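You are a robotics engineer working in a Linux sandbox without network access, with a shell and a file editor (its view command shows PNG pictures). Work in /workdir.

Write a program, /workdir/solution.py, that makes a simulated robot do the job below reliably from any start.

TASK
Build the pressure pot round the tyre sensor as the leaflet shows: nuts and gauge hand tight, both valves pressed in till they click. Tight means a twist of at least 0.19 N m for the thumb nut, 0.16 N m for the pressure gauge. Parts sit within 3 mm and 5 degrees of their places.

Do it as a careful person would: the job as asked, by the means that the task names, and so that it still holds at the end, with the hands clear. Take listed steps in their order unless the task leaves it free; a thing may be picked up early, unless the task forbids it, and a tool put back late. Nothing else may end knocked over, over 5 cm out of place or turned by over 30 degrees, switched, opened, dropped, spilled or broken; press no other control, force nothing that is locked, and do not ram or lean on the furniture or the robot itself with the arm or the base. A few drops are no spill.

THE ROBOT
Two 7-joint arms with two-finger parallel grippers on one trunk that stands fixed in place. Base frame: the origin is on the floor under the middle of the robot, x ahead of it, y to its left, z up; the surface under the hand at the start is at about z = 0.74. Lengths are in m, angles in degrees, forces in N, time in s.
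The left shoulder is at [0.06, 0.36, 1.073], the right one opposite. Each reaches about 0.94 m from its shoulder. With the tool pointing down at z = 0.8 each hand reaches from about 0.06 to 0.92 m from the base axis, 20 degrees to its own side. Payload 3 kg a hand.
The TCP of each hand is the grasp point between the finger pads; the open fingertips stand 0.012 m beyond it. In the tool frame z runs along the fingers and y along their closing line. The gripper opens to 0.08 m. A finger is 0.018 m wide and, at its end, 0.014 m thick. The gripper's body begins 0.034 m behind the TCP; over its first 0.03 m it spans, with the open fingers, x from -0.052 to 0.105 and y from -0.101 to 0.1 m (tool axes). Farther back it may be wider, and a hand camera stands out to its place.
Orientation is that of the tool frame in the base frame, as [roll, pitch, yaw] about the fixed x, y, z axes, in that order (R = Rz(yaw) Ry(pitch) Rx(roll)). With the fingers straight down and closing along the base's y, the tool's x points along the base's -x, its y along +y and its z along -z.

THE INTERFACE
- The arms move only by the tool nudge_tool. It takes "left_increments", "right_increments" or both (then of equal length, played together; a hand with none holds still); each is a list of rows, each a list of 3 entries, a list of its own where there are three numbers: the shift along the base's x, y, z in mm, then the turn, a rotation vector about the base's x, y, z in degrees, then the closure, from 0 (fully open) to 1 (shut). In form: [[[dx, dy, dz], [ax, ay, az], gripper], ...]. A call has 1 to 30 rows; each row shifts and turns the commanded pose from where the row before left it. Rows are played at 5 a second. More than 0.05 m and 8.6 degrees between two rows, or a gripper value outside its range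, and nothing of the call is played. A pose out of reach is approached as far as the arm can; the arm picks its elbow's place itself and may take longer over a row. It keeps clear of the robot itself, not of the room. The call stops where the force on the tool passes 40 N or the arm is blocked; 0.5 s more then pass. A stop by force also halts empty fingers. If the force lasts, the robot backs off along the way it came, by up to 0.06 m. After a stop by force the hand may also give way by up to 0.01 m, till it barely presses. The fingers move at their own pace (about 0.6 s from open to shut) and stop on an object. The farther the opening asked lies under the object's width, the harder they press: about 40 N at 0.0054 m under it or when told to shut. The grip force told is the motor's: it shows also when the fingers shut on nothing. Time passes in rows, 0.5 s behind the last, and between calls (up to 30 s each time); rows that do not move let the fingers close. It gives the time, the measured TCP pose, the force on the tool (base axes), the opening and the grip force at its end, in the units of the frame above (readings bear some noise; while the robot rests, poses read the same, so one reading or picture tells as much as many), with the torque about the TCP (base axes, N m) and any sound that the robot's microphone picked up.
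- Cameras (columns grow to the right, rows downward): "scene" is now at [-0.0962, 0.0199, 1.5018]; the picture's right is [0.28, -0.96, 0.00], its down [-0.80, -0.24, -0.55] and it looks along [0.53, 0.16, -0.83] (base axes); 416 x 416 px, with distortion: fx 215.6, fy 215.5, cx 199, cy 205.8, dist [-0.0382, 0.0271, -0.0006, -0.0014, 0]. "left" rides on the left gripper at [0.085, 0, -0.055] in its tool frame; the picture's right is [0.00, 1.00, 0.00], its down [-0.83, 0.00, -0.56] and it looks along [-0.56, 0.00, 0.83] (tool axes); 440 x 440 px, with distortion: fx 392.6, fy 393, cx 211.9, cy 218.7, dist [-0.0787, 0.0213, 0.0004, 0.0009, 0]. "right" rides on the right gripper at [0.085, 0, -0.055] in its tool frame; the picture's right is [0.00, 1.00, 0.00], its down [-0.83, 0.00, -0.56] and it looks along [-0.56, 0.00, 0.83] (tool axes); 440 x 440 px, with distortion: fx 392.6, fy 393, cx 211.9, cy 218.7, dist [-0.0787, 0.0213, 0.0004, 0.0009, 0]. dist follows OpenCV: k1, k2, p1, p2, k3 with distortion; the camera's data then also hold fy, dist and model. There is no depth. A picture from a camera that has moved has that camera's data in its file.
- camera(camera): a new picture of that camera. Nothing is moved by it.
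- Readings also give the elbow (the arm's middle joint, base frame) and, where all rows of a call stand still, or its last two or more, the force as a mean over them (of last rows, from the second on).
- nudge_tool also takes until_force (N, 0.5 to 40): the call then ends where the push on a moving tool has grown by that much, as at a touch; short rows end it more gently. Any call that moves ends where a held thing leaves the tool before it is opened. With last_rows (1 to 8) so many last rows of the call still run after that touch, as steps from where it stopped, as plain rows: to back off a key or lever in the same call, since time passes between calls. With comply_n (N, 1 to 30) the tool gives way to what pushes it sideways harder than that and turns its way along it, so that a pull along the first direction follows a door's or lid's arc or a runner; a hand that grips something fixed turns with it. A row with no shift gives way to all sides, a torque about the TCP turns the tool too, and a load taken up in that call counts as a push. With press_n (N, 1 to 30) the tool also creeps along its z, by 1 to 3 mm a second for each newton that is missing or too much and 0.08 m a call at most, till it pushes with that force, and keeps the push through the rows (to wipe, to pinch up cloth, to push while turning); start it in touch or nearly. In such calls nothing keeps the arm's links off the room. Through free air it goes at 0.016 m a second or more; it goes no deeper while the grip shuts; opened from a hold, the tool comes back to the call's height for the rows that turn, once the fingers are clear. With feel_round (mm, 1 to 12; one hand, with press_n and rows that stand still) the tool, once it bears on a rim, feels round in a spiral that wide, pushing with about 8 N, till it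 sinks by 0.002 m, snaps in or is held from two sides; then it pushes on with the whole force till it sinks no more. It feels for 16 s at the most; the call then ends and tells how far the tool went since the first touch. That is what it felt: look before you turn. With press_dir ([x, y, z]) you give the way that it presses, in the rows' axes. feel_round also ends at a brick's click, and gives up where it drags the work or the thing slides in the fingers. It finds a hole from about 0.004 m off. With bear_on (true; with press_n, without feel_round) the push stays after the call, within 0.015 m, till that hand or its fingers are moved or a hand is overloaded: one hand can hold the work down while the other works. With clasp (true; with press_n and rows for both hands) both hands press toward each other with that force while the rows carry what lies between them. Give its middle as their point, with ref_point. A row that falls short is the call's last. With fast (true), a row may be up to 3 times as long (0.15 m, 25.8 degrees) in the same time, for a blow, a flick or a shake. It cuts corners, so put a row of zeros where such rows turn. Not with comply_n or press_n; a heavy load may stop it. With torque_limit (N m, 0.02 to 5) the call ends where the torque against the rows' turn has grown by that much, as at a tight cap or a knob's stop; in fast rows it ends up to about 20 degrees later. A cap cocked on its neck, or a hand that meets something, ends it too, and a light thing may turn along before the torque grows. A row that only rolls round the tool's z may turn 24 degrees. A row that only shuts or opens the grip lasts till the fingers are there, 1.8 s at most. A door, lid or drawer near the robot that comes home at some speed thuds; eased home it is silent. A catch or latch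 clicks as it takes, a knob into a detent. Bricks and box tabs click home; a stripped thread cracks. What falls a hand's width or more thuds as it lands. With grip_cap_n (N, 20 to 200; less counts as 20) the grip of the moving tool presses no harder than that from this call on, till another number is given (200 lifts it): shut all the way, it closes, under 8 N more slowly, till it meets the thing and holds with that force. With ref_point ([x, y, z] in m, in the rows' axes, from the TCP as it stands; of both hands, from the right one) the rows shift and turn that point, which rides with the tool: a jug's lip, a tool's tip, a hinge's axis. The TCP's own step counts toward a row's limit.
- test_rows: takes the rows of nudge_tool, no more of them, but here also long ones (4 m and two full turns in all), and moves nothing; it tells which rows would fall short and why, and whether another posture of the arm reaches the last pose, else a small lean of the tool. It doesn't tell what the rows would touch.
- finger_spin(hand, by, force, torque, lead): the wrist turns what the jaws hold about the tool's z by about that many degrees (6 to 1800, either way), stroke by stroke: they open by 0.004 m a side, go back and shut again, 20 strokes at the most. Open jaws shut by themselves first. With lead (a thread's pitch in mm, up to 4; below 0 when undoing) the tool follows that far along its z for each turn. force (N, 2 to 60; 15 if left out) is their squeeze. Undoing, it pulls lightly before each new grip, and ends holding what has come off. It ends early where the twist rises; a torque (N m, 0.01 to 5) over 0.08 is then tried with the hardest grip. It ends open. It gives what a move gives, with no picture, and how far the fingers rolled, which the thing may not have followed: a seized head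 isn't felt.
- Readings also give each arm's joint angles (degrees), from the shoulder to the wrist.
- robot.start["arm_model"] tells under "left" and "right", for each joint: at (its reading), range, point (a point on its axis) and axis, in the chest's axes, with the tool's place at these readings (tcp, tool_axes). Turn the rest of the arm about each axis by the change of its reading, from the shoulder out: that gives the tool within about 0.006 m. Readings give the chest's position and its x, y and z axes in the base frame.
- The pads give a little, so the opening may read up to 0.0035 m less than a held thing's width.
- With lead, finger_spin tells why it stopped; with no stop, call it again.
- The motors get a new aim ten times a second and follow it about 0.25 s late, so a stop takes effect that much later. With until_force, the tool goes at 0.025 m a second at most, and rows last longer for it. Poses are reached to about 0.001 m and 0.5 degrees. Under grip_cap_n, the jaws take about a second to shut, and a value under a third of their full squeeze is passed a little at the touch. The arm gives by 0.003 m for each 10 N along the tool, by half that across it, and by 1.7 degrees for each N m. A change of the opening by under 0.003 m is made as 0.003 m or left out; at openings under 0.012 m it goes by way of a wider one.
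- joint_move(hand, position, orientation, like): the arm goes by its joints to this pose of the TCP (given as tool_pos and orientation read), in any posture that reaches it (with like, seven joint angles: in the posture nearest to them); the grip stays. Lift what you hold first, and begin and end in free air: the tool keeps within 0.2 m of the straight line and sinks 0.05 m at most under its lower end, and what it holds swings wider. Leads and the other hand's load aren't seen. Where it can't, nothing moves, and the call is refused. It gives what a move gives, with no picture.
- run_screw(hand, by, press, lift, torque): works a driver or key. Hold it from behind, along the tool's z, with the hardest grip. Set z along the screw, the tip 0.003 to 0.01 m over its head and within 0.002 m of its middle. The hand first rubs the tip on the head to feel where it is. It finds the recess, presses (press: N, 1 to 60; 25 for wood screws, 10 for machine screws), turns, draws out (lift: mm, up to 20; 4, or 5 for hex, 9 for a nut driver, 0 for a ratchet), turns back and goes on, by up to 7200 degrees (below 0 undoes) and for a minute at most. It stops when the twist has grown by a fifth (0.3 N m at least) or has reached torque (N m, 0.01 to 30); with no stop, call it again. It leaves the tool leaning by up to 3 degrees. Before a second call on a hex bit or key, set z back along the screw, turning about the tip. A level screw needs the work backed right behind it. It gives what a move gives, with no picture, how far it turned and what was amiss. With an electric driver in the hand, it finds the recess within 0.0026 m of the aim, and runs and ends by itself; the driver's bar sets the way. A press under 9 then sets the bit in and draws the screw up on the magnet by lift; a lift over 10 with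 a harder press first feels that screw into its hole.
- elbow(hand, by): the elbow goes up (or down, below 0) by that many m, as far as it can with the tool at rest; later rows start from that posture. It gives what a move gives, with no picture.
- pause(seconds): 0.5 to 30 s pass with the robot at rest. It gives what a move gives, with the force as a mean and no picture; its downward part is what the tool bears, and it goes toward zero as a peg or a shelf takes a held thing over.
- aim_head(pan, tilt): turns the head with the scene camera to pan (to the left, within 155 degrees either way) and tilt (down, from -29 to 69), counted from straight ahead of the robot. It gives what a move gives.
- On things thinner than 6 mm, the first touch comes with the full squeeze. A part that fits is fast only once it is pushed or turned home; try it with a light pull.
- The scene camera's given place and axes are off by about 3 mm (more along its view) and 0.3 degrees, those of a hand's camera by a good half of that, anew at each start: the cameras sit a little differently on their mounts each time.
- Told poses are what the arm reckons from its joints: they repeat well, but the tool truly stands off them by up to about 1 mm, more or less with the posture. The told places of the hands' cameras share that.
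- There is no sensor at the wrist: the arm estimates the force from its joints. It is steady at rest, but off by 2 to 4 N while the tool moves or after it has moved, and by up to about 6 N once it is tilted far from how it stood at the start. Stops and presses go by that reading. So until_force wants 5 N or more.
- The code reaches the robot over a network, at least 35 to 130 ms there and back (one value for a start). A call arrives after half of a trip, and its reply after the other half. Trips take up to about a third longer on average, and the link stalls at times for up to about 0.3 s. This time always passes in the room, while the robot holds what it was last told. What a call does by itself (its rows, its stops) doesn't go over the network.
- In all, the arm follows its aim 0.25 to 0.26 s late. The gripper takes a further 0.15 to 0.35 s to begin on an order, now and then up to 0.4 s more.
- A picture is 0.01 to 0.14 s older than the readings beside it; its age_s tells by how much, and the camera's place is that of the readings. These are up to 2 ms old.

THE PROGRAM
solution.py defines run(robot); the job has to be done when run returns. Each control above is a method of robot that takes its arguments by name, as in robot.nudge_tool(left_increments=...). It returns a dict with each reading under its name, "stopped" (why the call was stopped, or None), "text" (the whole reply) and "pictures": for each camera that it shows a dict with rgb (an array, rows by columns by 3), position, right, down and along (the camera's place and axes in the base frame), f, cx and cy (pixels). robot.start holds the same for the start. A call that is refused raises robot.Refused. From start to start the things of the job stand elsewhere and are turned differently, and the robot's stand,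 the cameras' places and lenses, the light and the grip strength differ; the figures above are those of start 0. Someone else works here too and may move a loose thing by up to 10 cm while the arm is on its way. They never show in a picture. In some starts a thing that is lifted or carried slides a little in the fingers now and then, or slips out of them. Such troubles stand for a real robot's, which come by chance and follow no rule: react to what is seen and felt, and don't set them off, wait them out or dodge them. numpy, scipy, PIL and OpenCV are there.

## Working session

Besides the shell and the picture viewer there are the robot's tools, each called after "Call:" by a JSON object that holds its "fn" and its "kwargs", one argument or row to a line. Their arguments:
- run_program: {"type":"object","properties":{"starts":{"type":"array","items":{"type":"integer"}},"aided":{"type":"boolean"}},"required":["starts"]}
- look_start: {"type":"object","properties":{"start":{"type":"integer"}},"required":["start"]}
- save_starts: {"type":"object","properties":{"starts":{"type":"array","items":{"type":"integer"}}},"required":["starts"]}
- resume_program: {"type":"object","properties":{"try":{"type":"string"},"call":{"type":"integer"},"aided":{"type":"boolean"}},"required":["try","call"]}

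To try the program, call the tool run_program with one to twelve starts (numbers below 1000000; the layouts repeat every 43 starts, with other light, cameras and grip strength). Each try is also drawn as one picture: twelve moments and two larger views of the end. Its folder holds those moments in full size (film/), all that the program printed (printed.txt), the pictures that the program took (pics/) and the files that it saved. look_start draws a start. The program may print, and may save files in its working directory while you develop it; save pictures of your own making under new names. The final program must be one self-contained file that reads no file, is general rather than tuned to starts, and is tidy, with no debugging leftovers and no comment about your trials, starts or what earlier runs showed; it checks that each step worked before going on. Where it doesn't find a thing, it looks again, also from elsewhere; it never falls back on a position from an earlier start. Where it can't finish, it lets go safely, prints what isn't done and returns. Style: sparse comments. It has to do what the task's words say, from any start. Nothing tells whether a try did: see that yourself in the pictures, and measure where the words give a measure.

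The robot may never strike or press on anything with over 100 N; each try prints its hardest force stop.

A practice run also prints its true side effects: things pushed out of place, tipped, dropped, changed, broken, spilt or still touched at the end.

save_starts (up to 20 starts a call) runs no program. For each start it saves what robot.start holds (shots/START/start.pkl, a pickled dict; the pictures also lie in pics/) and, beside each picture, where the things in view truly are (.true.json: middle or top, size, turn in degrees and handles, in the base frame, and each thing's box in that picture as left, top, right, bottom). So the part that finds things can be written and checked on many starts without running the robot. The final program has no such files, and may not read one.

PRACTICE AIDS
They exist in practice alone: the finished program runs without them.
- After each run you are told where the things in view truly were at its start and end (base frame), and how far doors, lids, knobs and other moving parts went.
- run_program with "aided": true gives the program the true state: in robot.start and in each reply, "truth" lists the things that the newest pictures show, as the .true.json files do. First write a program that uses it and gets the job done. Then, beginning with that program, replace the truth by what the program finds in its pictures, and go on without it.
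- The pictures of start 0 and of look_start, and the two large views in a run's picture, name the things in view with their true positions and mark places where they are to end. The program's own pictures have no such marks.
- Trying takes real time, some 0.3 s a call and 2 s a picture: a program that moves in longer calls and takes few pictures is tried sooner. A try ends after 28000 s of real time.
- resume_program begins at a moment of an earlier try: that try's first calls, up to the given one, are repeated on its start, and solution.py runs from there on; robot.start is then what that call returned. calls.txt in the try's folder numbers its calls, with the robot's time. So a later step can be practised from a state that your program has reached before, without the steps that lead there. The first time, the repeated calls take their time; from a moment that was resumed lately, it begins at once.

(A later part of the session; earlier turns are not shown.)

```bash
cd /workdir; cat src/d_detect.py
```

```text
COLOURS = ("grey", "red", "brass", "blue", "teal", "black", "dark")


def ramp(x, low, high):
    return np.clip((x - low) / (high - low), 0, 1)


def tints(view):
    """Red and blue against green at each pixel; shadows hardly change them."""
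    logs = np.log(cv2.GaussianBlur(view.rgb, (0, 0), 0.9) + 2)
    return logs[..., [0, 2]] - logs[..., 1:2]


def board_tint(view, board):
    uv = np.mgrid[4:view.size[0]:6, 4:view.size[1]:6].reshape(2, -1).T
    uv = uv[(abs(apply(inv(board), view.on_level(uv, BOARD_Z))[:, :2]) < [150, 385]).all(1)]
    seen = tints(view)[uv[:, 1], uv[:, 0]]
    tint = np.median(seen[seen[:, 1] <= np.median(seen[:, 1])], 0)
    for _ in range(4):
        tint = np.median(seen[np.linalg.norm(seen - tint, axis=1) < 0.06], 0)
    return tint


def colours(view):
    """How far each pixel has each of the parts' colours."""
    if view.shades is None:
        r, b = np.moveaxis(tints(view) - view.arm.tint, -1, 0)
        red, blue = ramp(r + 0.3 * np.minimum(b, 0), 0.25, 0.5), ramp(b - r, 0.4, 0.5)
        teal = ramp(-r - 0.37 * b, 0.03, 0.07) * ramp(b, -0.1, -0.03) * (1 - ramp(b, 0.16, 0.24))
        brass = ramp(-b - 1.5 * np.maximum(r, 0) - 4 / (view.light + 1), 0.02, 0.17)
        grey = ramp(b, 0.03, 0.13) * (1 - red) * (1 - blue) * (1 - teal)
        light = cv2.GaussianBlur(view.rgb.mean(-1), (0, 0), 0.9) + 2
        dark = ramp(np.log(cv2.morphologyEx(light, cv2.MORPH_CLOSE, np.ones((91, 91), np.uint8)) / light), 0.45, 0.9)
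        dark *= (1 - red) * (1 - brass) * (1 - blue) * ramp(b - r, -0.45, -0.15)
        view.shades = np.stack([grey, red, brass, blue, teal, np.maximum(grey, dark), dark], -1).astype(np.float32)
    return view.shades


def paint(view, bodies, size, origin=0.0, scale=1.0):
    """An image of the bodies that holds the number of each one's colour, counted from one."""
    image = np.zeros(size[::-1], np.uint8)

    def fill(canvas, P, value):
        hull = cv2.convexHull(((view.project(P) - origin) * scale * 16).clip(-1e6, 1e6).astype(np.int32))
        return cv2.fillConvexPoly(canvas, hull, value, cv2.LINE_8, 4)

    pieces = [(piece, T @ piece.at) for shape, T in bodies for piece in shape if piece.colour]
    for piece, at in sorted(pieces, key=lambda item: apply(item[1], item[0].corners)[:, 2].mean()):
        corners = apply(at, piece.corners)
        corners = corners[(corners - view.eye) @ view.camera[:3, 2] > 5]
        if len(corners) < 3:
            continue
        solid = fill(np.zeros_like(image), corners, 1)
        if piece.mouths:
            near, far = (fill(np.zeros_like(image), apply(at, mouth), 1) for mouth in piece.mouths)
            solid &= ~(near & far)
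        image[solid > 0] = COLOURS.index(piece.colour) + 1
    return image


def unexplained(view, bodies):
    """The pixels that neither the fingers nor these bodies take up."""
    taken = paint(view, [*view.covers, *bodies], tuple(view.size))
    return (cv2.dilate(taken, np.ones((5, 5), np.uint8)) == 0).astype(np.float32)


def vacant(view, kind, world, skip):
    """The pixels where a thing may show: clear of all others, or standing out from the pot by its colour."""
    free, colour = unexplained(view, world.showing(skip)), SIGNS[kind][0]
    pot = [thing for thing in world.things if thing not in skip and (thing.kind == "base" or thing.seat is not None)]
    if colour == "grey" or not pot:
        return free
    alike = [([piece for piece in thing.shape if piece.colour == colour], thing.T) for thing in pot]
    own = colours(view)[..., COLOURS.index("dark" if colour == "black" else colour)] > 0.5
    return np.maximum(free, own * unexplained(view, world.showing([*skip, *pot]) + alike))


class Window:
    """The colours round a place in one view, for laying a shape's silhouette over them."""

    def __init__(self, view, kind, centre, free, slack=0.0):
        self.view, self.kind = view, kind
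        density = view.focal[0] / np.linalg.norm(centre - view.eye)
        radius = 1.2 * RADII[kind] + 9
        self.scale = min(2.0, 50 / (radius * density))
        self.half, self.slack = int(radius * density * self.scale), int(slack * density * self.scale)
        self.rim = cv2.getStructuringElement(cv2.MORPH_ELLIPSE, (2 * int(6 * density * self.scale) + 1,) * 2)
        self.middle = view.project(centre)
        reach = self.half + self.slack
        grid = (self.middle + np.moveaxis(np.mgrid[-reach:reach + 1, -reach:reach + 1][::-1], 0, -1) / self.scale).astype(np.float32)
        self.free = cv2.remap(free, grid, None, cv2.INTER_LINEAR)
        own = sorted({COLOURS.index(piece.colour) for piece in SHAPES[kind] if piece.colour})
        self.shades = {k + 1: cv2.remap(colours(view)[..., k], grid, None, cv2.INTER_LINEAR) * self.free for k in own}
        self.stray = np.max(list(self.shades.values()), 0)

    def scores(self, T):
        """The overlap of silhouette and colours for each shift within the slack."""
        image = paint(self.view, [(SHAPES[self.kind], T)], (2 * self.half + 1,) * 2, self.middle - self.half / self.scale, self.scale)
        body = (image > 0).astype(np.float32)

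        def total(picture, mask):
            return cv2.matchTemplate(picture, mask.astype(np.float32), cv2.TM_CCORR)

        right = sum(total(shade, image == k) for k, shade in self.shades.items())
        return right / (0.4 * total(self.free, body) + 0.6 * body.sum() + total(self.stray, cv2.dilate(body, self.rim) - body) + 1)

    def best(self, T):
        scores = self.scores(T)
        row, column = np.unravel_index(scores.argmax(), scores.shape)
        centre = apply(T, MIDDLES[self.kind])
        there = self.view.on_level(self.view.project(centre) + (np.array([column, row]) - self.slack) / self.scale, centre[2])[0]
        return float(scores.max()), shifted(T, there - centre)


def directions(n):
    k = np.arange(n) + 0.5
    z = 1 - 2 * k / n
    return [np.sqrt(1 - h * h) * heading(137.508 * a) + h * Z for a, h in zip(k, z)]


MIDDLES = {kind: Z * (shell(shape, 5)[:, 2].max() / 2 if kind != "base" else DISC_TOP) for kind, shape in SHAPES.items()}
RADII = {kind: np.linalg.norm(shell(shape, 5) - MIDDLES[kind], axis=1).max() for kind, shape in SHAPES.items()}
TUMBLES = [np.eye(3), turn(X, 180)] + [swing(Z, d) for d in directions(170)]
ATTITUDES = {kind: [np.eye(3)] for kind in SHAPES} | {kind: TUMBLES for kind in ("safety valve", "filler valve", "nut")} | {
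    kind: [turn(Z, a) for a in range(0, period, 6)] for kind, period in (("base", 360), ("sensor", 360), ("lid", 120))}
# The attitudes in which a thing may be found after a fall.
UPSETS = ATTITUDES | {"gauge": TUMBLES} | {
    kind: [R for R in TUMBLES if R[2, 2] > -0.05] for kind in ("tube", "seal", "washer")} | {
    kind: ATTITUDES[kind] + [R @ turn(Z, a) for R in TUMBLES for a in spins] for kind, spins in (("lid", (0, 40, 80)), ("sensor", range(0, 360, 30)))}
# How each kind shows from above: its main colour in a ring of these radii, this high over the board.
SIGNS = {"base": ("blue", 55, 78, 16), "seal": ("red", 48, 57, 10), "tube": ("teal", 48, 55, 54), "lid": ("grey", 0, 57, 14),
         "gauge": ("black", 0, 25, 36), "sensor": ("black", 0, 22, 10), "safety valve": ("red", 0, 11, 8),
         "filler valve": ("brass", 0, 11, 8), "nut": ("black", 0, 12, 8), "washer": ("grey", 3, 9, 10)}
TILTS = {"safety valve": 12, "filler valve": 12, "nut": 12, "sensor": 10, "gauge": 2, "seal": 0.6, "washer": 1, "lid": 1}
LIFTS = {"seal": 8, "lid": 8, "washer": 8, "gauge": 3}
SHINY = ("lid", "washer", "gauge")


def resting(kind, R, place, world):
    """The pose of a thing that lies at this place in this attitude."""
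    corners = (np.vstack([apply(piece.at, piece.corners) for piece in SHAPES[kind]]) - MIDDLES[kind]) @ R.T + [*place[:2], 0]
    ground = BOARD_Z if kind == "base" else world.ground(corners)
    height = (ground - corners[:, 2]).max()
    height = max(height, BOARD_Z - corners[:, 2].min() + LIFTS[kind]) if kind in LIFTS else height
    return pose(np.array([*place[:2], height]) - R @ MIDDLES[kind], R)


def spots(kind, views, frees, world, count):
    """The likeliest places for a kind of thing on and round the board."""
    colour, inner, outer, level = SIGNS[kind]
    grid = apply(world.board, np.moveaxis(np.mgrid[-280:320:2.0, -600:600:2.0, level:level + 1], 0, -1)[:, :, 0])
    if kind != "base":
        grid[..., 2] += world.ground(grid) - BOARD_Z
    total, weight = np.zeros((2, *grid.shape[:2]), np.float32)
    for view, free in zip(views, frees):
        uv = view.project(grid).astype(np.float32)
        central = np.exp(-np.square((uv - view.centre) / view.focal).sum(-1) * 12)
        total += cv2.remap(colours(view)[..., COLOURS.index(colour)] * free, uv, None, cv2.INTER_LINEAR) * central
        weight += cv2.remap(np.ones_like(free), uv, None, cv2.INTER_LINEAR) * central
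    reach = int(0.65 * outer + 3)
    r = 2 * np.hypot(*np.mgrid[-reach:reach + 1, -reach:reach + 1])
    ring, beyond = (r >= inner) & (r <= outer), (r > 1.1 * outer + 2) & (r <= 2 * reach)
    vote = cv2.filter2D(total / (weight + 1e-4), -1, ring / ring.sum() - 0.7 * beyond / beyond.sum())
    peaks = np.argwhere((vote == ndimage.maximum_filter(vote, int(outer) + 3)) & (vote > 0.12))
    return [grid[i, j] for i, j in sorted(peaks, key=lambda peak: -vote[tuple(peak)])[:count]]


def guess(kind, view, free, place, world, slack, attitudes):
    """The pose near this place whose silhouette suits the colours best, and its overlap."""
    window = Window(view, kind, apply(resting(kind, np.eye(3), place, world), MIDDLES[kind]), free, slack)
    return max((window.best(resting(kind, R, place, world)) for R in attitudes), key=lambda found: found[0])


def overlaps(kind, T, views, frees):
    return [float(Window(v, kind, apply(T, MIDDLES[kind]), free).scores(T).max()) for v, free in zip(views, frees)]


def centred(T, windows):
    """The pose shifted so that the silhouette lies on its colours in every window, and the mean overlap."""
    middle = MIDDLES[windows[0].kind]
    centre = apply(T, middle)
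    H, g, scores = 0.02 * np.eye(3), 0.02 * centre, []
    for window in windows:
        score, there = window.best(T)
        ray = unit(apply(there, middle) - window.view.eye)
        across = (np.eye(3) - np.outer(ray, ray)) * score ** 2
        H, g = H + across, g + across @ window.view.eye
        scores.append(score)
    return shifted(T, np.linalg.solve(H, g) - centre), np.mean(scores)


def refit(kind, T, views, spread, covers=(), widths=(3.0, 1.5, 0.8)):
    """Fit a kind of thing to the edges, turning it about its middle."""
    middle = pose(MIDDLES[kind])
    found, share = fit(views, placed(SHAPES[kind], inv(middle)), T @ middle, spread, widths, covers, 2.0)
    return found @ inv(middle), share


def nodded(kind, T, step, axes):
    return [T @ pose(MIDDLES[kind], turn(axis, step)) @ pose(-MIDDLES[kind]) for axis in axes]


def tumbled(kind, views, frees, centre):
    """The likeliest poses of a thing that may lie any way up round this point."""
    middle, windows = MIDDLES[kind], [Window(view, kind, centre, free, 5 + 0.1 * RADII[kind]) for view, free in zip(views, frees)]
    tries = sorted((centred(pose(centre - R @ middle, R), windows) for R in UPSETS[kind]), key=lambda t: -t[1])[:60]
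    if RADII[kind] > 30:
        tries = tries[:12]
        for step in (10, 10, 5, 2.5):
            tries = [max((centred(U, windows) for U in nodded(kind, T, step, (0 * X, X, -X, Y, -Y, Z, -Z))), key=lambda t: t[1]) for T, _ in tries]
    tries.sort(key=lambda t: -t[1] - 2 * support(views, SHAPES[kind], t[0], width=2.0))
    return [T for T, _ in tries[:6]]


def locate(thing, views, world, skip):
    """The pose of a thing near its last one, with how well its colours and its edges bear it out."""
    kind, frees = thing.kind, [vacant(view, thing.kind, world, skip) for view in views]
    first = guess(kind, views[0], frees[0], thing.centre, world, 25, ATTITUDES[kind])[1]
    T = centred(first, [Window(view, kind, apply(first, MIDDLES[kind]), free, 12) for view, free in zip(views, frees)])[0]
    centre, tilt = apply(T, MIDDLES[kind]), TILTS.get(kind, 0.3)
    starts = [resting(kind, np.eye(3), centre, world) if ATTITUDES[kind] is TUMBLES else T, thing.T]
    if kind in LIFTS:
        ray = first[:3, 3] - views[0].eye
        starts += [first, shifted(first, ray * (world.ground(first[:3, 3]) - first[2, 3]) / ray[2])]
    if kind == "sensor":
        starts += nodded(kind, T, 14, (X, -X, Y, -Y))
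    starts = [(T, tilt) for T in starts]
    if thing.upset and kind != "base" or ATTITUDES[kind] is TUMBLES:
        starts += [(T, 12) for T in tumbled(kind, views, frees, centre)]
    found = []
    for T, play in starts:
        T, share = refit(kind, T, views, [2, 2, 2, play, play, max(play, 4)], world.bodies(skip), (4, 3, 2, 1.2, 0.8))
        colour = overlaps(kind, T, views, frees)
        found.append((np.mean(colour) + 2 * share - 0.12 * (play > tilt), T, max(colour) if kind in SHINY else np.mean(colour), share))
    return max(found, key=lambda fitted: fitted[0])[1:]


def search(kind, views, world, skip=(), count=1, attitudes=ATTITUDES):
    """Poses of things of a kind that the views show and that are not accounted for yet."""
    frees = [vacant(view, kind, world, skip) for view in views]
    found = []
    for place in spots(kind, views, frees, world, 2 * count + 3):
        k = min(range(len(views)), key=lambda k: np.linalg.norm(views[k].project(place) - views[k].size * [0.5, 0.42]))
        found.append(guess(kind, views[k], frees[k], place, world, 8 + 0.3 * RADII[kind], attitudes[kind]))
    chosen = []
    for score, T in sorted(found, key=lambda item: -item[0]):
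        if len(chosen) < count and all(gap(T[:3, 3], U[:3, 3]) > RADII[kind] for _, U in chosen):
            chosen.append((score, T))
    return chosen


def scour(washer, views, place, world):
    """Seek a washer round a place by its edges alone, since it does not stand out from the lid; gives their share and its pose."""
    grid = np.moveaxis(np.mgrid[-130:130:1.25, -130:130:1.25, :1], 0, -1)[:, :, 0] + place
    grid[..., 2] = world.ground(grid) + WASHER_HEIGHT
    rim, vote = washer.shape[0], 0
    for view, radius, spoke in itertools.product(views, (rim.r, rim.bore), map(heading, range(0, 360, 24))):
        uv = view.project(grid + radius * spoke)
        strength = view.edge_strength(uv, unit(view.project(grid + (radius + 0.3) * spoke) - uv))
        vote = vote + np.tanh(strength / (4 * view.grain + 2))
    vote *= distance(grid - Z, world.bodies([washer])) > 1.2
    peaks = sorted(np.argwhere(vote == ndimage.maximum_filter(vote, 7)), key=lambda peak: -vote[tuple(peak)])[:12]
    fits = [refit("washer", pose(grid[i, j] - WASHER_HEIGHT * Z), views, [1, 1, 1, 1, 1, 1], world.bodies([washer])) for i, j in peaks]
    return max(((share, T) for T, share in fits), key=lambda found: found[0])


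def paleness(view):
    """High for the board and the paper, low for wood."""
    return tints(view) @ np.float32([-1, 1])


def rectangle(depth, width):
    return Block((-depth / 2, depth / 2), (-width / 2, width / 2), (0, 0)).outline(25)


def find_sheet(views, contrasts, outline, frame, ranges, steps):
    """The place and yaw at which an outline stands out best from its surroundings."""
    edge, along = outline
    for step in steps:
        pitches = (step, step, step / 5)
        places = np.stack(np.meshgrid(*[np.arange(a, b + 0.01, d) for (a, b), d in zip(ranges, pitches)]), -1).reshape(-1, 3)
        turns = turn(np.outer(places[:, 2], Z)).transpose(0, 2, 1)
        bands = [apply(frame, edge + inset * np.cross(Z, along)) @ turns + places[:, None] * [1, 1, 0] for inset in (step + 2, -step - 2)]
        total, count = 0, 0
        for view, contrast in zip(views, contrasts):
            inner, outer = (ndimage.map_coordinates(contrast, np.moveaxis(view.project(band), -1, 0)[::-1], order=1, cval=np.nan)
                            for band in bands)
            total += np.nansum(np.tanh((inner - outer) / 0.1), 1)
            count += np.isfinite(inner - outer).sum(1)
        scores = total / np.maximum(count, len(edge) / 2)
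        best = places[scores.argmax()]
        ranges = [(c - 1.5 * d, c + 1.5 * d) for c, d in zip(best, pitches)]
    return flat(best[0], best[1], 0, best[2]), float(scores.max())


def find_furniture(view):
    """The board and the leaflet in the head's picture, and how well the worse of them shows."""
    pale = paleness(view)
    board, board_score = find_sheet([view], [pale], rectangle(330, 800), pose(BOARD_Z * Z),
                                    [(350, 850), (-250, 400), (-14, 14)], (14, 5, 2))
    x, y, _ = board[:3, 3]
    face = pose(TABLE_Z * Z, turn(Y, -70)) @ pose((141, 0, 0))
    leaflet, leaflet_score = find_sheet([view], [pale + 0.3 * np.log(view.light + 2)], rectangle(282, 420), face,
                                        [(x + 150, x + 380), (y - 200, y + 200), (-17, 17)], (14, 5, 2))
    return shifted(board, BOARD_Z * Z), shifted(leaflet, TABLE_Z * Z), min(board_score, leaflet_score)


def refine_board(views, board):
    ranges = [(c - d, c + d) for c, d in zip((*board[:2, 3], yaw_of(board[:3, 0])), (24, 24, 3))]
    contrasts = [np.where(unexplained(view, []) > 0, paleness(view), np.nan) for view in views]
    rough, _ = find_sheet(views, contrasts, rectangle(330, 800), pose(BOARD_Z * Z), ranges, (6, 2))
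    return fit(views, BOARD, shifted(rough, BOARD_Z * Z), [3, 3, 0, 0, 0, 0.5], (3, 1.5), spacing=5)[0]


def find_brink(views, board):
    """The table's front edge, with the dark floor beyond it."""
    x, y, _ = apply(board, [-165, 0, 0])
    line = Wire([[0, 450, 0], [0, -450, 0]]).lines(None, 20)
    contrasts = [np.where(unexplained(view, []) > 0, 0.15 * np.log(view.light + 2), np.nan) for view in views]
    brink, score = find_sheet(views, contrasts, line, pose(TABLE_Z * Z), [(x - 150, x - 20), (y, y), (-10, 10)], (6, 2))
    return shifted(brink, TABLE_Z * Z) if score > 0.25 else flat(x - 130, y, TABLE_Z)


def refine_leaflet(views, leaflet):
    """The leaflet's pose from its foot, where the hands' pictures show that."""
    x, y, _ = leaflet[:3, 3]
    yaw = yaw_of(leaflet[:3, 0])
    contrasts = [np.where(unexplained(view, []) > 0, paleness(view) + 0.3 * np.log(view.light + 2), np.nan) for view in views]
    foot, score = find_sheet(views, contrasts, Wire([[0, 200, 0], [0, -200, 0]]).lines(None, 10), pose(TABLE_Z * Z),
                             [(x - 30, x + 30), (y, y), (yaw - 5, yaw + 5)], (4, 2, 1))
    log("leaflet", r1(score, 2), six(leaflet), six(foot))  #D
    return shifted(foot, TABLE_Z * Z) if score > 0.5 else shifted(leaflet, -8 * X)
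```

```bash
cd /workdir; cat src/e_arm.py src/f_plan.py
```

```text
LET_GO = "left the tool"
STRETCHED = 28.0


class Trouble(Exception):
    """A step did not go as it should."""


class Unreachable(Trouble):
    """No posture does what is wanted."""


class Refusal(Trouble):
    """The robot did not take a call."""


class Slipped(Trouble):
    """What a hand held has left it."""


class Chain:
    """The kinematics of one arm, for many postures at once."""

    def __init__(self, model, chest):
        self.at = np.array(model["at"], float)
        self.low, self.high = np.array(model["range"], float).T
        self.points = apply(chest, 1000 * np.array(model["point"]))
        self.axes = unit(np.array(model["axis"]) @ chest[:3, :3].T)
        self.tool = chest @ pose(1000 * np.array(model["tcp"]), np.array(model["tool_axes"]).T)

    def forward(self, q):
        R, p = np.tile(np.eye(3), (len(q), 1, 1)), np.zeros((len(q), 3))
        points, axes = [], []
        for k in range(7):
            points.append(R @ self.points[k] + p)
            axes.append(R @ self.axes[k])
            R = R @ turn(np.outer(q[:, k] - self.at[k], self.axes[k]))
            p = points[-1] - R @ self.points[k]
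        return R @ self.tool[:3, :3], R @ self.tool[:3, 3] + p, np.stack(points, 1), np.stack(axes, 1)

    def solve(self, poses, seed, rounds):
        """Joint angles for the poses with the last joint left unbounded, and how far each falls short."""
        q = np.array(np.broadcast_to(seed, (len(poses), 7)), float)
        for _ in range(rounds + 1):
            R, p, points, axes = self.forward(q)
            error = np.c_[(poses[:, :3, 3] - p) / 300, np.radians(rotvec(poses[:, :3, :3] @ R.transpose(0, 2, 1)))]
            if abs(error).max() < 2e-5:
                break
            J = np.concatenate([np.cross(axes, p[:, None] - points) / 300, axes], 2)
            step = (J @ np.linalg.solve(J.transpose(0, 2, 1) @ J + 2e-3 * np.eye(6), error[..., None]))[..., 0]
            q += np.degrees(step * np.minimum(1, 0.3 / (abs(step).max(1, keepdims=True) + 1e-9)))
            q[:, :6] = np.clip(q[:, :6], self.low[:6], self.high[:6])
        return q, 300 * np.linalg.norm(error, axis=1)

    def postures(self, poses):
        """Joint angles near the rest posture, whatever the roll about the tool."""
        upright = np.array([pose(T[:3, 3], swing(self.tool[:3, 2], T[:3, 2]) @ self.tool[:3, :3]) for T in poses])
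        keys, first, back = np.unique(upright.round(2).reshape(-1, 16), axis=0, return_index=True, return_inverse=True)
        q, short = self.solve(upright[first], self.at, 30)
        q, short = q[back.ravel()], short[back.ravel()]
        R, _, _, axes = self.forward(q)
        middle = (self.low[6] + self.high[6]) / 2
        q[:, 6] = middle + wrap(q[:, 6] + (rotvec(poses[:, :3, :3] @ R.transpose(0, 2, 1)) * axes[:, 6]).sum(1) - middle)
        return q, short

    def strain(self, q, short):
        """Nought for an easy posture, growing towards the joints' limits, a stretched arm or wrist and the elbow swung over."""
        room = np.minimum(q - self.low, self.high - q)
        cost = (np.clip(1 - room / 35, 0, None) ** 2).sum(1) * 4 + np.clip((60 - q[:, 3]) / 20, 0, None) ** 2
        cost += np.clip((abs(q[:, 2]) - 90) / 30, 0, None) ** 2 + np.clip((22 - q[:, 5]) / 10, 0, 2.2) ** 2
        return np.where((short < 1) & (room.min(1) > 4) & (q[:, 3] > STRETCHED + 5), cost, np.inf)

    def roll_room(self, q):
        """How far the wrist can still roll in the sense of screwing in, and against it."""
        room = self.high[6] - q[6], q[6] - self.low[6]
        return room if self.axes[6] @ self.tool[:3, 2] > 0 else room[::-1]


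def between(A, B, stride=40.0, twist=None):
    """Poses from A to B, one a row, rolling by the given twist about the tool."""
    lean = rotvec(swing(A[:3, 2], B[:3, 2]))
    if twist is None:
        twist = yaw_of((turn(lean) @ A[:3, :3]).T @ B[:3, 0])
    shift = B[:3, 3] - A[:3, 3]
    n = int(max(np.linalg.norm(shift) / stride, np.hypot(np.linalg.norm(lean), twist) / 8.2)) + 1
    return [pose(A[:3, 3] + k / n * shift, turn(lean, k / n) @ A[:3, :3] @ turn(Z, twist * k / n)) for k in range(1, n + 1)]


def ahead(T, d):
    return shifted(T, d * T[:3, 2])


def raised(T, height):
    return shifted(T, Z * max(0, height - T[2, 3]))


class Link:
    """The robot and its latest readings."""

    def __init__(self, robot):
        self.robot, self.state, self.sounds = robot, robot.start, []

    def call(self, name, **arguments):
        try:
            reply = getattr(self.robot, name)(**arguments)
        except self.robot.Refused as refusal:
            raise Refusal(f"{name} was refused: {refusal}") from None
        if "time_s" in reply:
            self.state = reply
        if reply.get("heard"):
            self.sounds.append(str(reply["heard"]))
            log("heard", reply["heard"])  #D
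        return reply


class Arm:
    def __init__(self, link, name):
        self.link, self.name = link, name
        self.side = 1 if name == "left" else -1
        state = link.state
        chest = pose(1000 * np.array(state["chest position"]), np.array(state["chest axes"]).T)
        self.chain = Chain(state["arm_model"][name], chest)
        self.aim, self.closure = self.tool, 0.0
        self.rest, self.shunned = pose((360, 440 * self.side, 1080), DOWN), []
        self.mount, self.tint = MOUNT, None
        self.held, self.hold, self.grasp, self.mishaps = None, None, None, 0

    def reading(self, what):
        return np.array(self.link.state[f"{self.name}_{what}"], float)

    @property
    def tool(self):
        return pose(1000 * self.reading("tool_pos"), Rotation.from_euler("xyz", self.reading("orientation"), degrees=True).as_matrix())

    @property
    def joints(self):
        return self.reading("joint angles")

    @property
    def opening(self):
        return 1000 * float(self.reading("grip_width"))

    def rows(self, poses):
        return [[(B[:3, 3] - A[:3, 3]).tolist(), rotvec(B[:3, :3] @ A[:3, :3].T).tolist(), self.closure]
                for A, B in zip([self.aim, *poses], poses)]

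    def play(self, poses, **options):
        for k in range(0, len(poses), 30):
            chunk = poses[k:k + 30]
            reply = self.link.call("nudge_tool", **{self.name + "_increments": self.rows(chunk)}, **options)
            self.aim = self.tool if reply["stopped"] or "press_n" in options else chunk[-1]
            if reply["stopped"]:
                self.check_hold()
                break
        return reply

    def check_hold(self):
        if self.held and (LET_GO in (self.link.state["stopped"] or "") or self.opening < self.grasp.width / 3):
            raise Slipped(f"the {self.held.kind} slipped out of the fingers")

    def follow(self, poses):
        """Go through the poses in free air."""
        goal = poses[-1]
        for _ in range(3):
            reply = self.play(poses)
            miss = inv(goal) @ self.tool
            if not reply["stopped"] and np.linalg.norm(miss[:3, 3]) < 3.5 and np.linalg.norm(rotvec(miss[:3, :3])) < 2:
                return
            log("short", six(miss), reply["stopped"])  #D
            self.aim = self.tool
            if np.linalg.norm(miss[:3, 3]) > 15 or reply["stopped"] and LET_GO not in reply["stopped"]:
                break
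            poses = between(self.aim, goal, 5)
        raise Unreachable(f"the {self.name} hand did not get there: {reply['stopped']}")

    def line(self, T, stride=20.0):
        self.follow(between(self.aim, T, stride))

    def trim(self, T, within=0.35, tries=4):
        """Take out what the arm's friction leaves between the tool and the pose."""
        for _ in range(tries):
            now = self.tool
            error = T[:3, 3] - now[:3, 3]
            if np.linalg.norm(error) < within:
                break
            self.play([pose(self.aim[:3, 3] + 0.7 * error, T[:3, :3])])

    def guarded(self, T, force, stride=4.0):
        """Move until something pushes back; tells whether it did."""
        return bool(self.play(between(self.aim, T, stride), until_force=force)["stopped"])

    def feel_in(self, width=3, force=8):
        self.play([self.aim], press_n=force, feel_round=width, press_dir=[0, 0, -1])
        log("feel", news(self.link.state))  #D

    def grip(self, opening, **options):
        self.closure = float(np.clip(1 - opening / 80, 0, 1))
        return self.play([self.aim], **options)

    def picture(self):
        return View(self.link.call("camera", camera=self.name)["pictures"][self.name], self)

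    def track(self, poses, q=None):
        """The joint angles with which the arm would follow these poses, or None if it cannot."""
        chain, path = self.chain, [self.joints if q is None else q]
        least = min(2, min(chain.roll_room(path[0])) - 4)
        for T in poses:
            seed = path[-1].copy()
            seed[3] = max(seed[3], STRETCHED + 4)
            q, short = chain.solve(T[None], seed, 3)
            if short[0] > 6 or q[0, 3] < STRETCHED or min(chain.roll_room(q[0])) < least:
                return None
            path.append(q[0])

    def easiest(self, T):
        return self.chain.postures(T[None])[0][0]

    def raise_elbow(self):
        easy, real = self.chain.forward(np.array([self.easiest(self.aim), self.joints]))[2][:, 3, 2]
        if easy - real > 25:
            self.link.call("elbow", hand=self.name, by=float(easy - real) / 1000)
            log("elbow", r1(easy - real), r1(self.joints, 0), r1(self.easiest(self.aim), 0), six(inv(self.aim) @ self.tool))  #D
            self.aim = self.tool

    def jump(self, T):
        """Go by the joints to the easiest posture for a pose."""
        self.link.call("joint_move", hand=self.name, position=(T[:3, 3] / 1000).tolist(), like=self.easiest(T).tolist(),
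                       orientation=Rotation.from_matrix(T[:3, :3]).as_euler("xyz", degrees=True).tolist())
        log("jump", r1(self.joints, 0), r1(self.easiest(T), 0), six(inv(T) @ self.tool), news(self.link.state))  #D
        self.aim = self.tool
        self.check_hold()
STANDOFF = 45.0


class Thing:
    def __init__(self, kind, T):
        self.kind, self.T, self.shape = kind, T, SHAPES[kind]
        self.views, self.seat, self.upset = [], None, False

    @property
    def body(self):
        return self.shape, self.T

    @property
    def centre(self):
        return apply(self.T, MIDDLES[self.kind])


class World:
    """What is known to stand on the table."""

    def __init__(self):
        self.board, self.leaflet, self.brink, self.things = None, None, None, []

    def bodies(self, skip=()):
        fixed = [(shape, T) for shape, T in ((BOARD, self.board), (LEAFLET, self.leaflet)) if T is not None]
        return fixed + [thing.body for thing in self.things if thing not in skip]

    def all(self, kind):
        return [thing for thing in self.things if thing.kind == kind]

    def showing(self, skip=()):
        """The bodies whose colours could be taken for a part's."""
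        return [(LEAFLET, self.leaflet), (FLOOR, self.brink)] + [thing.body for thing in self.things if thing not in skip]

    def ground(self, P):
        """The height of the broad surface under each point."""
        level = np.where((abs(apply(inv(self.board), P)[..., :2]) < [165, 400]).all(-1), BOARD_Z, TABLE_Z)
        for thing in self.things:
            if thing.kind == "base" or thing.kind == "lid" and thing.seat is not None:
                for piece in thing.shape[:3:2] if thing.kind == "base" else thing.shape[:2]:
                    top = apply(thing.T, piece.corners)[:, 2].max()
                    over = distance(P * [1, 1, 0] + (top - 1) * Z, [([piece], thing.T)]) < 0
                    level = np.where(over, np.maximum(level, top), level)
        return level

    def clearance(self, shape, poses, skip=(), enough=30.0):
        """For each pose, how far the shape keeps from everything."""
        poses = np.asarray(poses)
        own = shell(shape, 14)
        points = own @ poses[:, :3, :3].transpose(0, 2, 1) + poses[:, None, :3, 3]
        out = np.minimum(points[..., 2].min(1) - TABLE_Z, enough)
        broad = [(BOARD[:1], self.board), (LEAFLET, self.leaflet)]
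        out = np.minimum(out, distance(points, [body for body in broad if body[1] is not None]).min(1))
        small = [thing.body for thing in self.things if thing not in skip]
        if self.board is not None:
            small.append((BOARD[1:], self.board))
        if not small:
            return out
        cloud = np.vstack([apply(T, shell(pieces, 5)) for pieces, T in small])
        cloud = cloud[cloud[:, 2] > points[..., 2].min() - enough]
        low, high = own.min(0) - enough, own.max(0) + enough
        for k, T in enumerate(poses):
            if out[k] > 0:
                near = apply(inv(T), cloud[cloud[:, 2] > points[k, :, 2].min() - enough])
                near = near[((near > low) & (near < high)).all(1)]
                out[k] = min(out[k], distance(near, [(shape, np.eye(4))]).min(initial=enough))
        return out


def crowding(room, least, ample):
    return np.where(room < least, np.inf, 4 * np.clip((ample - room) / (ample - least), 0, None) ** 2)


class Mover:
    """Takes the hands from place to place, clear of the world and of each other."""

    def __init__(self, robot):
        self.link = Link(robot)
        self.arms = [Arm(self.link, name) for name in ("right", "left")]
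        self.world = World()

    def other(self, arm):
        return self.arms[arm is self.arms[0]]

    def limb_room(self, arm, q):
        """For each posture, how far the wrist and the forearm keep from everything, the other arm's foot and resting hand included."""
        points, other = arm.chain.forward(q)[2], self.other(arm)
        forearm = points[:, 4, None] + np.linspace(0, 0.6, 4)[:, None] * (points[:, 3] - points[:, 4])[:, None]
        posts = [np.linalg.norm((limb - post)[..., :2], axis=-1).min(1) - radius
                 for limb, post, radius in ((forearm, other.chain.points[0], 175), (forearm, other.rest[:3, 3], 125),
                                            (points[:, 6:], other.rest[:3, 3], 125))]
        return np.minimum.reduce([np.minimum(distance(forearm, self.world.bodies()), forearm[..., 2] - TABLE_Z).min(1), *posts])

    def strain(self, arm, poses):
        q, short = arm.chain.postures(poses)
        cost = np.where(self.limb_room(arm, q) > 85, arm.chain.strain(q, short), np.inf)
        for T in arm.shunned:
            cost += 6 * (np.linalg.norm(poses[:, :3, 3] - T[:3, 3], axis=1) < 40) * (poses[:, :3, 2] @ T[:3, 2] > 0.96)
        return cost

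    def rate(self, arm, poses, opening, skip=(), rise=0.0):
        """The cost of bringing the hand to each pose along its fingers, and of lifting it from there."""
        stands = [poses] + [np.array([ahead(T, -d) for T in poses]) for d in (STANDOFF / 3, STANDOFF)]
        if rise:
            stands.append(np.array([shifted(T, rise * Z) for T in poses]))
        cost = np.where(poses[:, 2, 2] < 0.05, 0.0, np.inf)
        for stand in stands:
            for shape, least, ample in ((fingers(opening), 0.4, 3.0), (PALM, 2.5, 14)):
                live = np.flatnonzero(np.isfinite(cost))
                if len(live):
                    cost[live] = np.maximum(cost[live], crowding(self.world.clearance(shape, stand[live], skip, ample), least, ample))
        live = np.flatnonzero(np.isfinite(cost))
        if len(live):
            cost[live] += np.max([self.strain(arm, stand[live]) for stand in (stands[0], *stands[2:])], 0)
        return cost

    def outline(self, arm):
        return PALM + fingers(arm.opening) + (placed(arm.held.shape, arm.hold) if arm.held else [])

    def routes(self, start, goal):
        twist = yaw_of((swing(start[:3, 2], goal[:3, 2]) @ start[:3, :3]).T @ goal[:3, 0])
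        for height in (0, 860, 900, 950, 1010, 1080):
            if 0 < height < min(start[2, 3], goal[2, 3]) + 10:
                continue
            up, over = (raised(T, height) for T in (start, goal))
            for roll in (twist, twist - np.copysign(360, twist)):
                yield ((between(start, up, 30) if height > start[2, 3] else []) + between(up, over, twist=roll)
                       + (between(over, goal, 25) if height > goal[2, 3] else []))

    def find_route(self, arm, start, q, goal):
        """Poses that lead to the goal clear of everything and leave the arm in an easy posture, or None."""
        shape, skip = self.outline(arm), [arm.held]
        ends = self.world.clearance(shape, [start, goal], skip)
        easy = arm.chain.forward(arm.easiest(goal)[None])[2][0]
        for route in self.routes(start, goal):
            along = np.array([T[:3, 3] for T in route])
            need = np.minimum.reduce([np.full(len(route), 20.0)] + [
                end - 1 + 0.15 * np.linalg.norm(along - T[:3, 3], axis=1) for end, T in zip(ends, (start, goal))])
            path = arm.track(route, q) if (self.world.clearance(shape, route, skip) >= need).all() else None
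            if path is not None:
                room, last = self.limb_room(arm, path), arm.chain.forward(path[-1:])[2][0]
                if room.min() > min(75, room[0] - 5) and np.linalg.norm(last[4] - easy[4]) < 45 and last[3, 2] > easy[3, 2] - 70:
                    return route
        return None

    def travel(self, arm, goal, alone=True):
        """Take a hand to a pose; one that it fails to reach is shunned from then on."""
        if alone:
            self.park(self.other(arm))
        arm.raise_elbow()
        steep = angle(goal[:3, 2], -Z) > 40 and angle(goal[:3, 2], arm.aim[:3, 2]) > 25
        route = None if steep else self.find_route(arm, arm.aim, arm.joints, goal)
        try:
            if route:
                arm.follow(route)
            else:
                self.swing_over(arm, goal)
        except Unreachable:
            arm.shunned.append(goal)
            raise

    def swing_over(self, arm, goal):
        """Reach the goal by way of the joints, high above the table."""
        rises = [between(arm.aim, shifted(raised(arm.aim, height), -back * X), 30, twist)
                 for twist in (0, -80, 80) for height in (1060, 1010) for back in (0, 60, -60, 140)]
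        rise = next((poses for poses in rises if arm.track(poses) is not None and self.lifts_clear(arm, poses)), None)
        if rise is None:
            raise Unreachable(f"the {arm.name} hand cannot be lifted from there")
        arm.follow(rise)
        for height, back in itertools.product((1060, 1010), (60, 0, 120, -60)):
            over = shifted(raised(goal, height), -back * X)
            if np.isfinite(self.strain(arm, over[None])[0]) and self.swings_clear(arm, arm.easiest(over)):
                if self.find_route(arm, over, arm.easiest(over), goal):
                    with contextlib.suppress(Refusal):
                        arm.jump(over)
                        route = self.find_route(arm, arm.aim, arm.joints, goal)
                        if route:
                            return arm.follow(route)
        raise Unreachable(f"the {arm.name} hand finds no way there")

    def lifts_clear(self, arm, poses):
        room = self.world.clearance(self.outline(arm), [arm.aim, *poses], [arm.held])
        return room.min() >= min(room[0] - 1, 15)

    def swings_clear(self, arm, q):
        R, p = arm.chain.forward(np.linspace(arm.joints, q, 16))[:2]
        return self.world.clearance(self.outline(arm), [pose(*stand) for stand in zip(p, R)], [arm.held], 40).min() >= 40

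    def park(self, arm):
        if np.linalg.norm(arm.aim[:3, 3] - arm.rest[:3, 3]) > 20:
            self.travel(arm, arm.rest, alone=False)

    def viewpoints(self, arm, target, reach, unlike=(), skip=()):
        """Tool poses that centre the target in the picture, and their costs."""
        poses = []
        for yaw in range(-180, 180, 30):
            for pitch in (34, 22, 10, -5):
                R = turn(Z, yaw) @ turn(Y, pitch) @ DOWN
                poses.append(pose(target - R @ (MOUNT[:3, 3] + reach * MOUNT[:3, 2]), R))
        poses = np.array(poses)
        cost = self.strain(arm, poses)
        live = np.flatnonzero(np.isfinite(cost))
        if len(live):
            cost[live] += crowding(self.world.clearance(self.outline(arm), poses[live], [arm.held]), 15, 30)
        others = self.world.bodies([*skip, arm.held])
        for k in np.flatnonzero(np.isfinite(cost)):
            sight = poses[k, :3, :3] @ MOUNT[:3, 2]
            cost[k] += angle(sight, -Z) / 20 + np.linalg.norm(rotvec(poses[k, :3, :3] @ arm.aim[:3, :3].T)) / 90
            cost[k] += sum(max(0, 38 - angle(sight, target - view.eye)) / 3 for view in unlike)
            cost[k] += 6 * hidden(target + np.array([[8, 0, 5], [-8, 0, 5], [0, 8, 5], [0, -8, 5]]), target - reach * sight, others, 0).mean()
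        return poses, cost

    def look(self, target, reach, arm=None, unlike=(), skip=()):
        """Take a picture of the place with the hand that is best suited."""
        options = []
        for hand in [arm] if arm else [a for a in self.arms if not a.held]:
            for farther, penalty in ((0, 0), (70, 2.5)):
                poses, cost = self.viewpoints(hand, target, reach + farther, unlike, skip)
                away = np.linalg.norm(hand.aim[:2, 3] - target[:2]) / 250 - hand.side * target[1] / 300
                options.append((cost.min() + penalty + away, hand, poses[cost.argmin()]))
                if cost.min() < 4:
                    break
        cost, hand, goal = min(options, key=lambda option: option[0])
        if not np.isfinite(cost):
            raise Unreachable("there is no way to look at that place")
        self.travel(hand, goal)
        return hand.picture()
```

```bash
cd /workdir; cat src/g_find.py
```

```text
# The parts in the order in which they are told apart, and how many there are.
COUNTS = {"base": 1, "seal": 2, "tube": 1, "lid": 1, "gauge": 1, "sensor": 1, "safety valve": 1, "filler valve": 1,
          "washer": 3, "nut": 3}
LEAST_EDGES = dict.fromkeys(COUNTS, 0.42) | {"tube": 0.3}
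NEAR_SWEEP = [(-90, -370), (70, -370), (70, -140), (-90, -140), (-90, 90), (70, 90), (70, 310), (-90, 310)]
FAR_SWEEP = [(-150, 440), (120, 460), (170, 200), (-170, 200), (-170, -30), (170, -30), (170, -260), (-170, -260),
             (-150, -480), (120, -480)]


class Gone(Trouble):
    """A thing is not where it was last seen."""


class Finder(Mover):
    """Keeps the picture of the world true."""

    def survey(self):
        world = self.world
        for arm in self.arms:
            self.park(arm)
        for pan, tilt in ((8, 50), (0, 58), (22, 45), (-10, 45)):
            self.link.call("aim_head", pan=pan, tilt=tilt)
            world.board, world.leaflet, score = find_furniture(View(self.link.call("camera", camera="scene")["pictures"]["scene"]))
            if score > 0.4:
                break
        else:
            raise Trouble("the parts board and the leaflet were not found")
        views = self.sweep(NEAR_SWEEP)
        for arm in self.arms:
            self.calibrate(arm, [view for view in views if view.arm is arm])
        board = refine_board(views, world.board)
        world.leaflet = refine_leaflet(views, board @ inv(world.board) @ world.leaflet)
        world.board, world.brink = board, find_brink(views, board)
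        if not self.take_stock(views):
            self.take_stock(views + self.sweep(FAR_SWEEP))

    def sweep(self, places):
        views = []
        for x, y in places:
            try:
                views.append(self.look(apply(self.world.board, [x, y, 0]), 330, self.arms[y > 0]))
            except Unreachable:
                continue
        return views

    def calibrate(self, arm, views):
        mount, share = max((find_mount(view) for view in views), key=lambda found: found[1], default=(None, 0))
        if share < 0.6:
            raise Trouble(f"the {arm.name} camera does not show its fingers")
        arm.mount, arm.tint = mount, np.median([board_tint(view, self.world.board) for view in views], 0)
        for view in views:
            view.camera = view.tool @ mount

    def take_stock(self, views):
        """Look for the parts that have not been found yet; tells whether none is missing."""
        world = self.world
        for kind, count in COUNTS.items():
            wanted = count - len(world.all(kind))
            if wanted:
                least = 0.62 if kind in ("washer", "gauge") else 0.4
                world.things += [Thing(kind, T) for score, T in search(kind, views, world, count=wanted) if score > least]
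        return len(world.things) == sum(COUNTS.values())

    def loose(self, kind):
        for _ in range(3):
            for thing in self.world.all(kind):
                if thing.seat is None:
                    return thing
            self.take_stock(self.sweep(NEAR_SWEEP + FAR_SWEEP))
        raise Trouble(f"no {kind} was found")

    def two_views(self, thing, arm=None):
        reach = 135 + 0.9 * RADII[thing.kind]
        first = self.look(thing.centre, reach, arm, skip=[thing])
        return [first, self.look(thing.centre, reach, first.arm, [first], [thing])]

    def measure(self, thing, arm=None):
        """Fix a thing's pose from close by, going after it if it has been moved."""
        for attempt in range(4):
            views = self.two_views(thing, arm)
            T, colour, edges = locate(thing, views, self.world, [thing])
            log("measure", thing.kind, r1(colour, 2), r1(edges, 2), six(T))  #D
            least = LEAST_EDGES[thing.kind] - 0.07 * (colour > 0.62)
            clear = edges > LEAST_EDGES[thing.kind] + 0.13 and (colour > 0.3 or thing.kind in (*SHINY, "tube"))
            if clear or edges > least and colour > 0.45:
                thing.T, thing.views = self.bedded(T) if thing.kind == "washer" else T, views
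                log("versus", versus(thing))  #D
                return
            self.find_again(thing, attempt)
            arm = None
        raise Trouble(f"the {thing.kind} could not be made out")

    def bedded(self, T):
        """A washer's pose, raised to the peg or the surface under it."""
        pegs = [peg[2] for peg in apply(self.world.board, PEGS) if gap(peg, T[:3, 3]) < 5 and T[2, 3] > peg[2] - 4.5]
        return raised(T, pegs[0] - 0.3 if pegs else self.world.ground(T[:3, 3]))

    def find_again(self, thing, effort=0):
        place, thing.upset = np.array([*thing.centre[:2], BOARD_Z]), True
        for step in range(min(effort, 2), 3):
            views = self.sweep((NEAR_SWEEP, NEAR_SWEEP + FAR_SWEEP)[step - 1]) if step else [self.look(place, 350, skip=[thing])]
            for attitudes in (ATTITUDES, UPSETS):
                found = search(thing.kind, views, self.world, [thing], 1, attitudes)
                log("search", step, [(r1(s, 2), six(T)) for s, T in found])  #D
                if found and found[0][0] > (0.5 if step < 2 else 0.4):
                    thing.T, thing.views = found[0][1], []
                    return
            if thing.kind == "washer" and self.comb(thing, place if step else self.world.all("base")[0].centre):
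                return
        raise Trouble(f"the {thing.kind} is nowhere to be seen")

    def comb(self, washer, place):
        target = np.array([*place[:2], BOARD_Z + 45])
        views = [self.look(target, 280)]
        views.append(self.look(target, 280, unlike=views))
        share, T = scour(washer, views, place, self.world)
        log("comb", r1(share, 2), six(T))  #D
        if share > 0.48:
            washer.T, washer.views = T, []
        return share > 0.48

    def confirm(self, thing, view):
        """Check with a newer view that a measured thing has not stirred, and sharpen its pose."""
        free, covers = vacant(view, thing.kind, self.world, [thing]), self.world.bodies([thing])
        score, there = Window(view, thing.kind, thing.centre, free, 6).best(thing.T)
        edges = refit(thing.kind, thing.T, [view], [0.7] * 6, covers, (3, 2, 1.2, 0.8))[1]
        log("confirm", r1(score, 2), r1(gap(there[:3, 3], thing.T[:3, 3])), r1(edges, 2))  #D
        if edges < (0.33 if thing.kind == "washer" else 0.45) and (score < 0.4 or gap(there[:3, 3], thing.T[:3, 3]) > 3.5):
            raise Gone(f"the {thing.kind} has been moved")
        tilt = min(TILTS.get(thing.kind, 0.3), 3)
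        thing.views = thing.views + [view]
        T, _ = refit(thing.kind, thing.T, thing.views, [1, 1, 1, tilt, tilt, 2], covers, (2, 1.2, 0.8))
        thing.T = self.bedded(T) if thing.kind == "washer" else T
```

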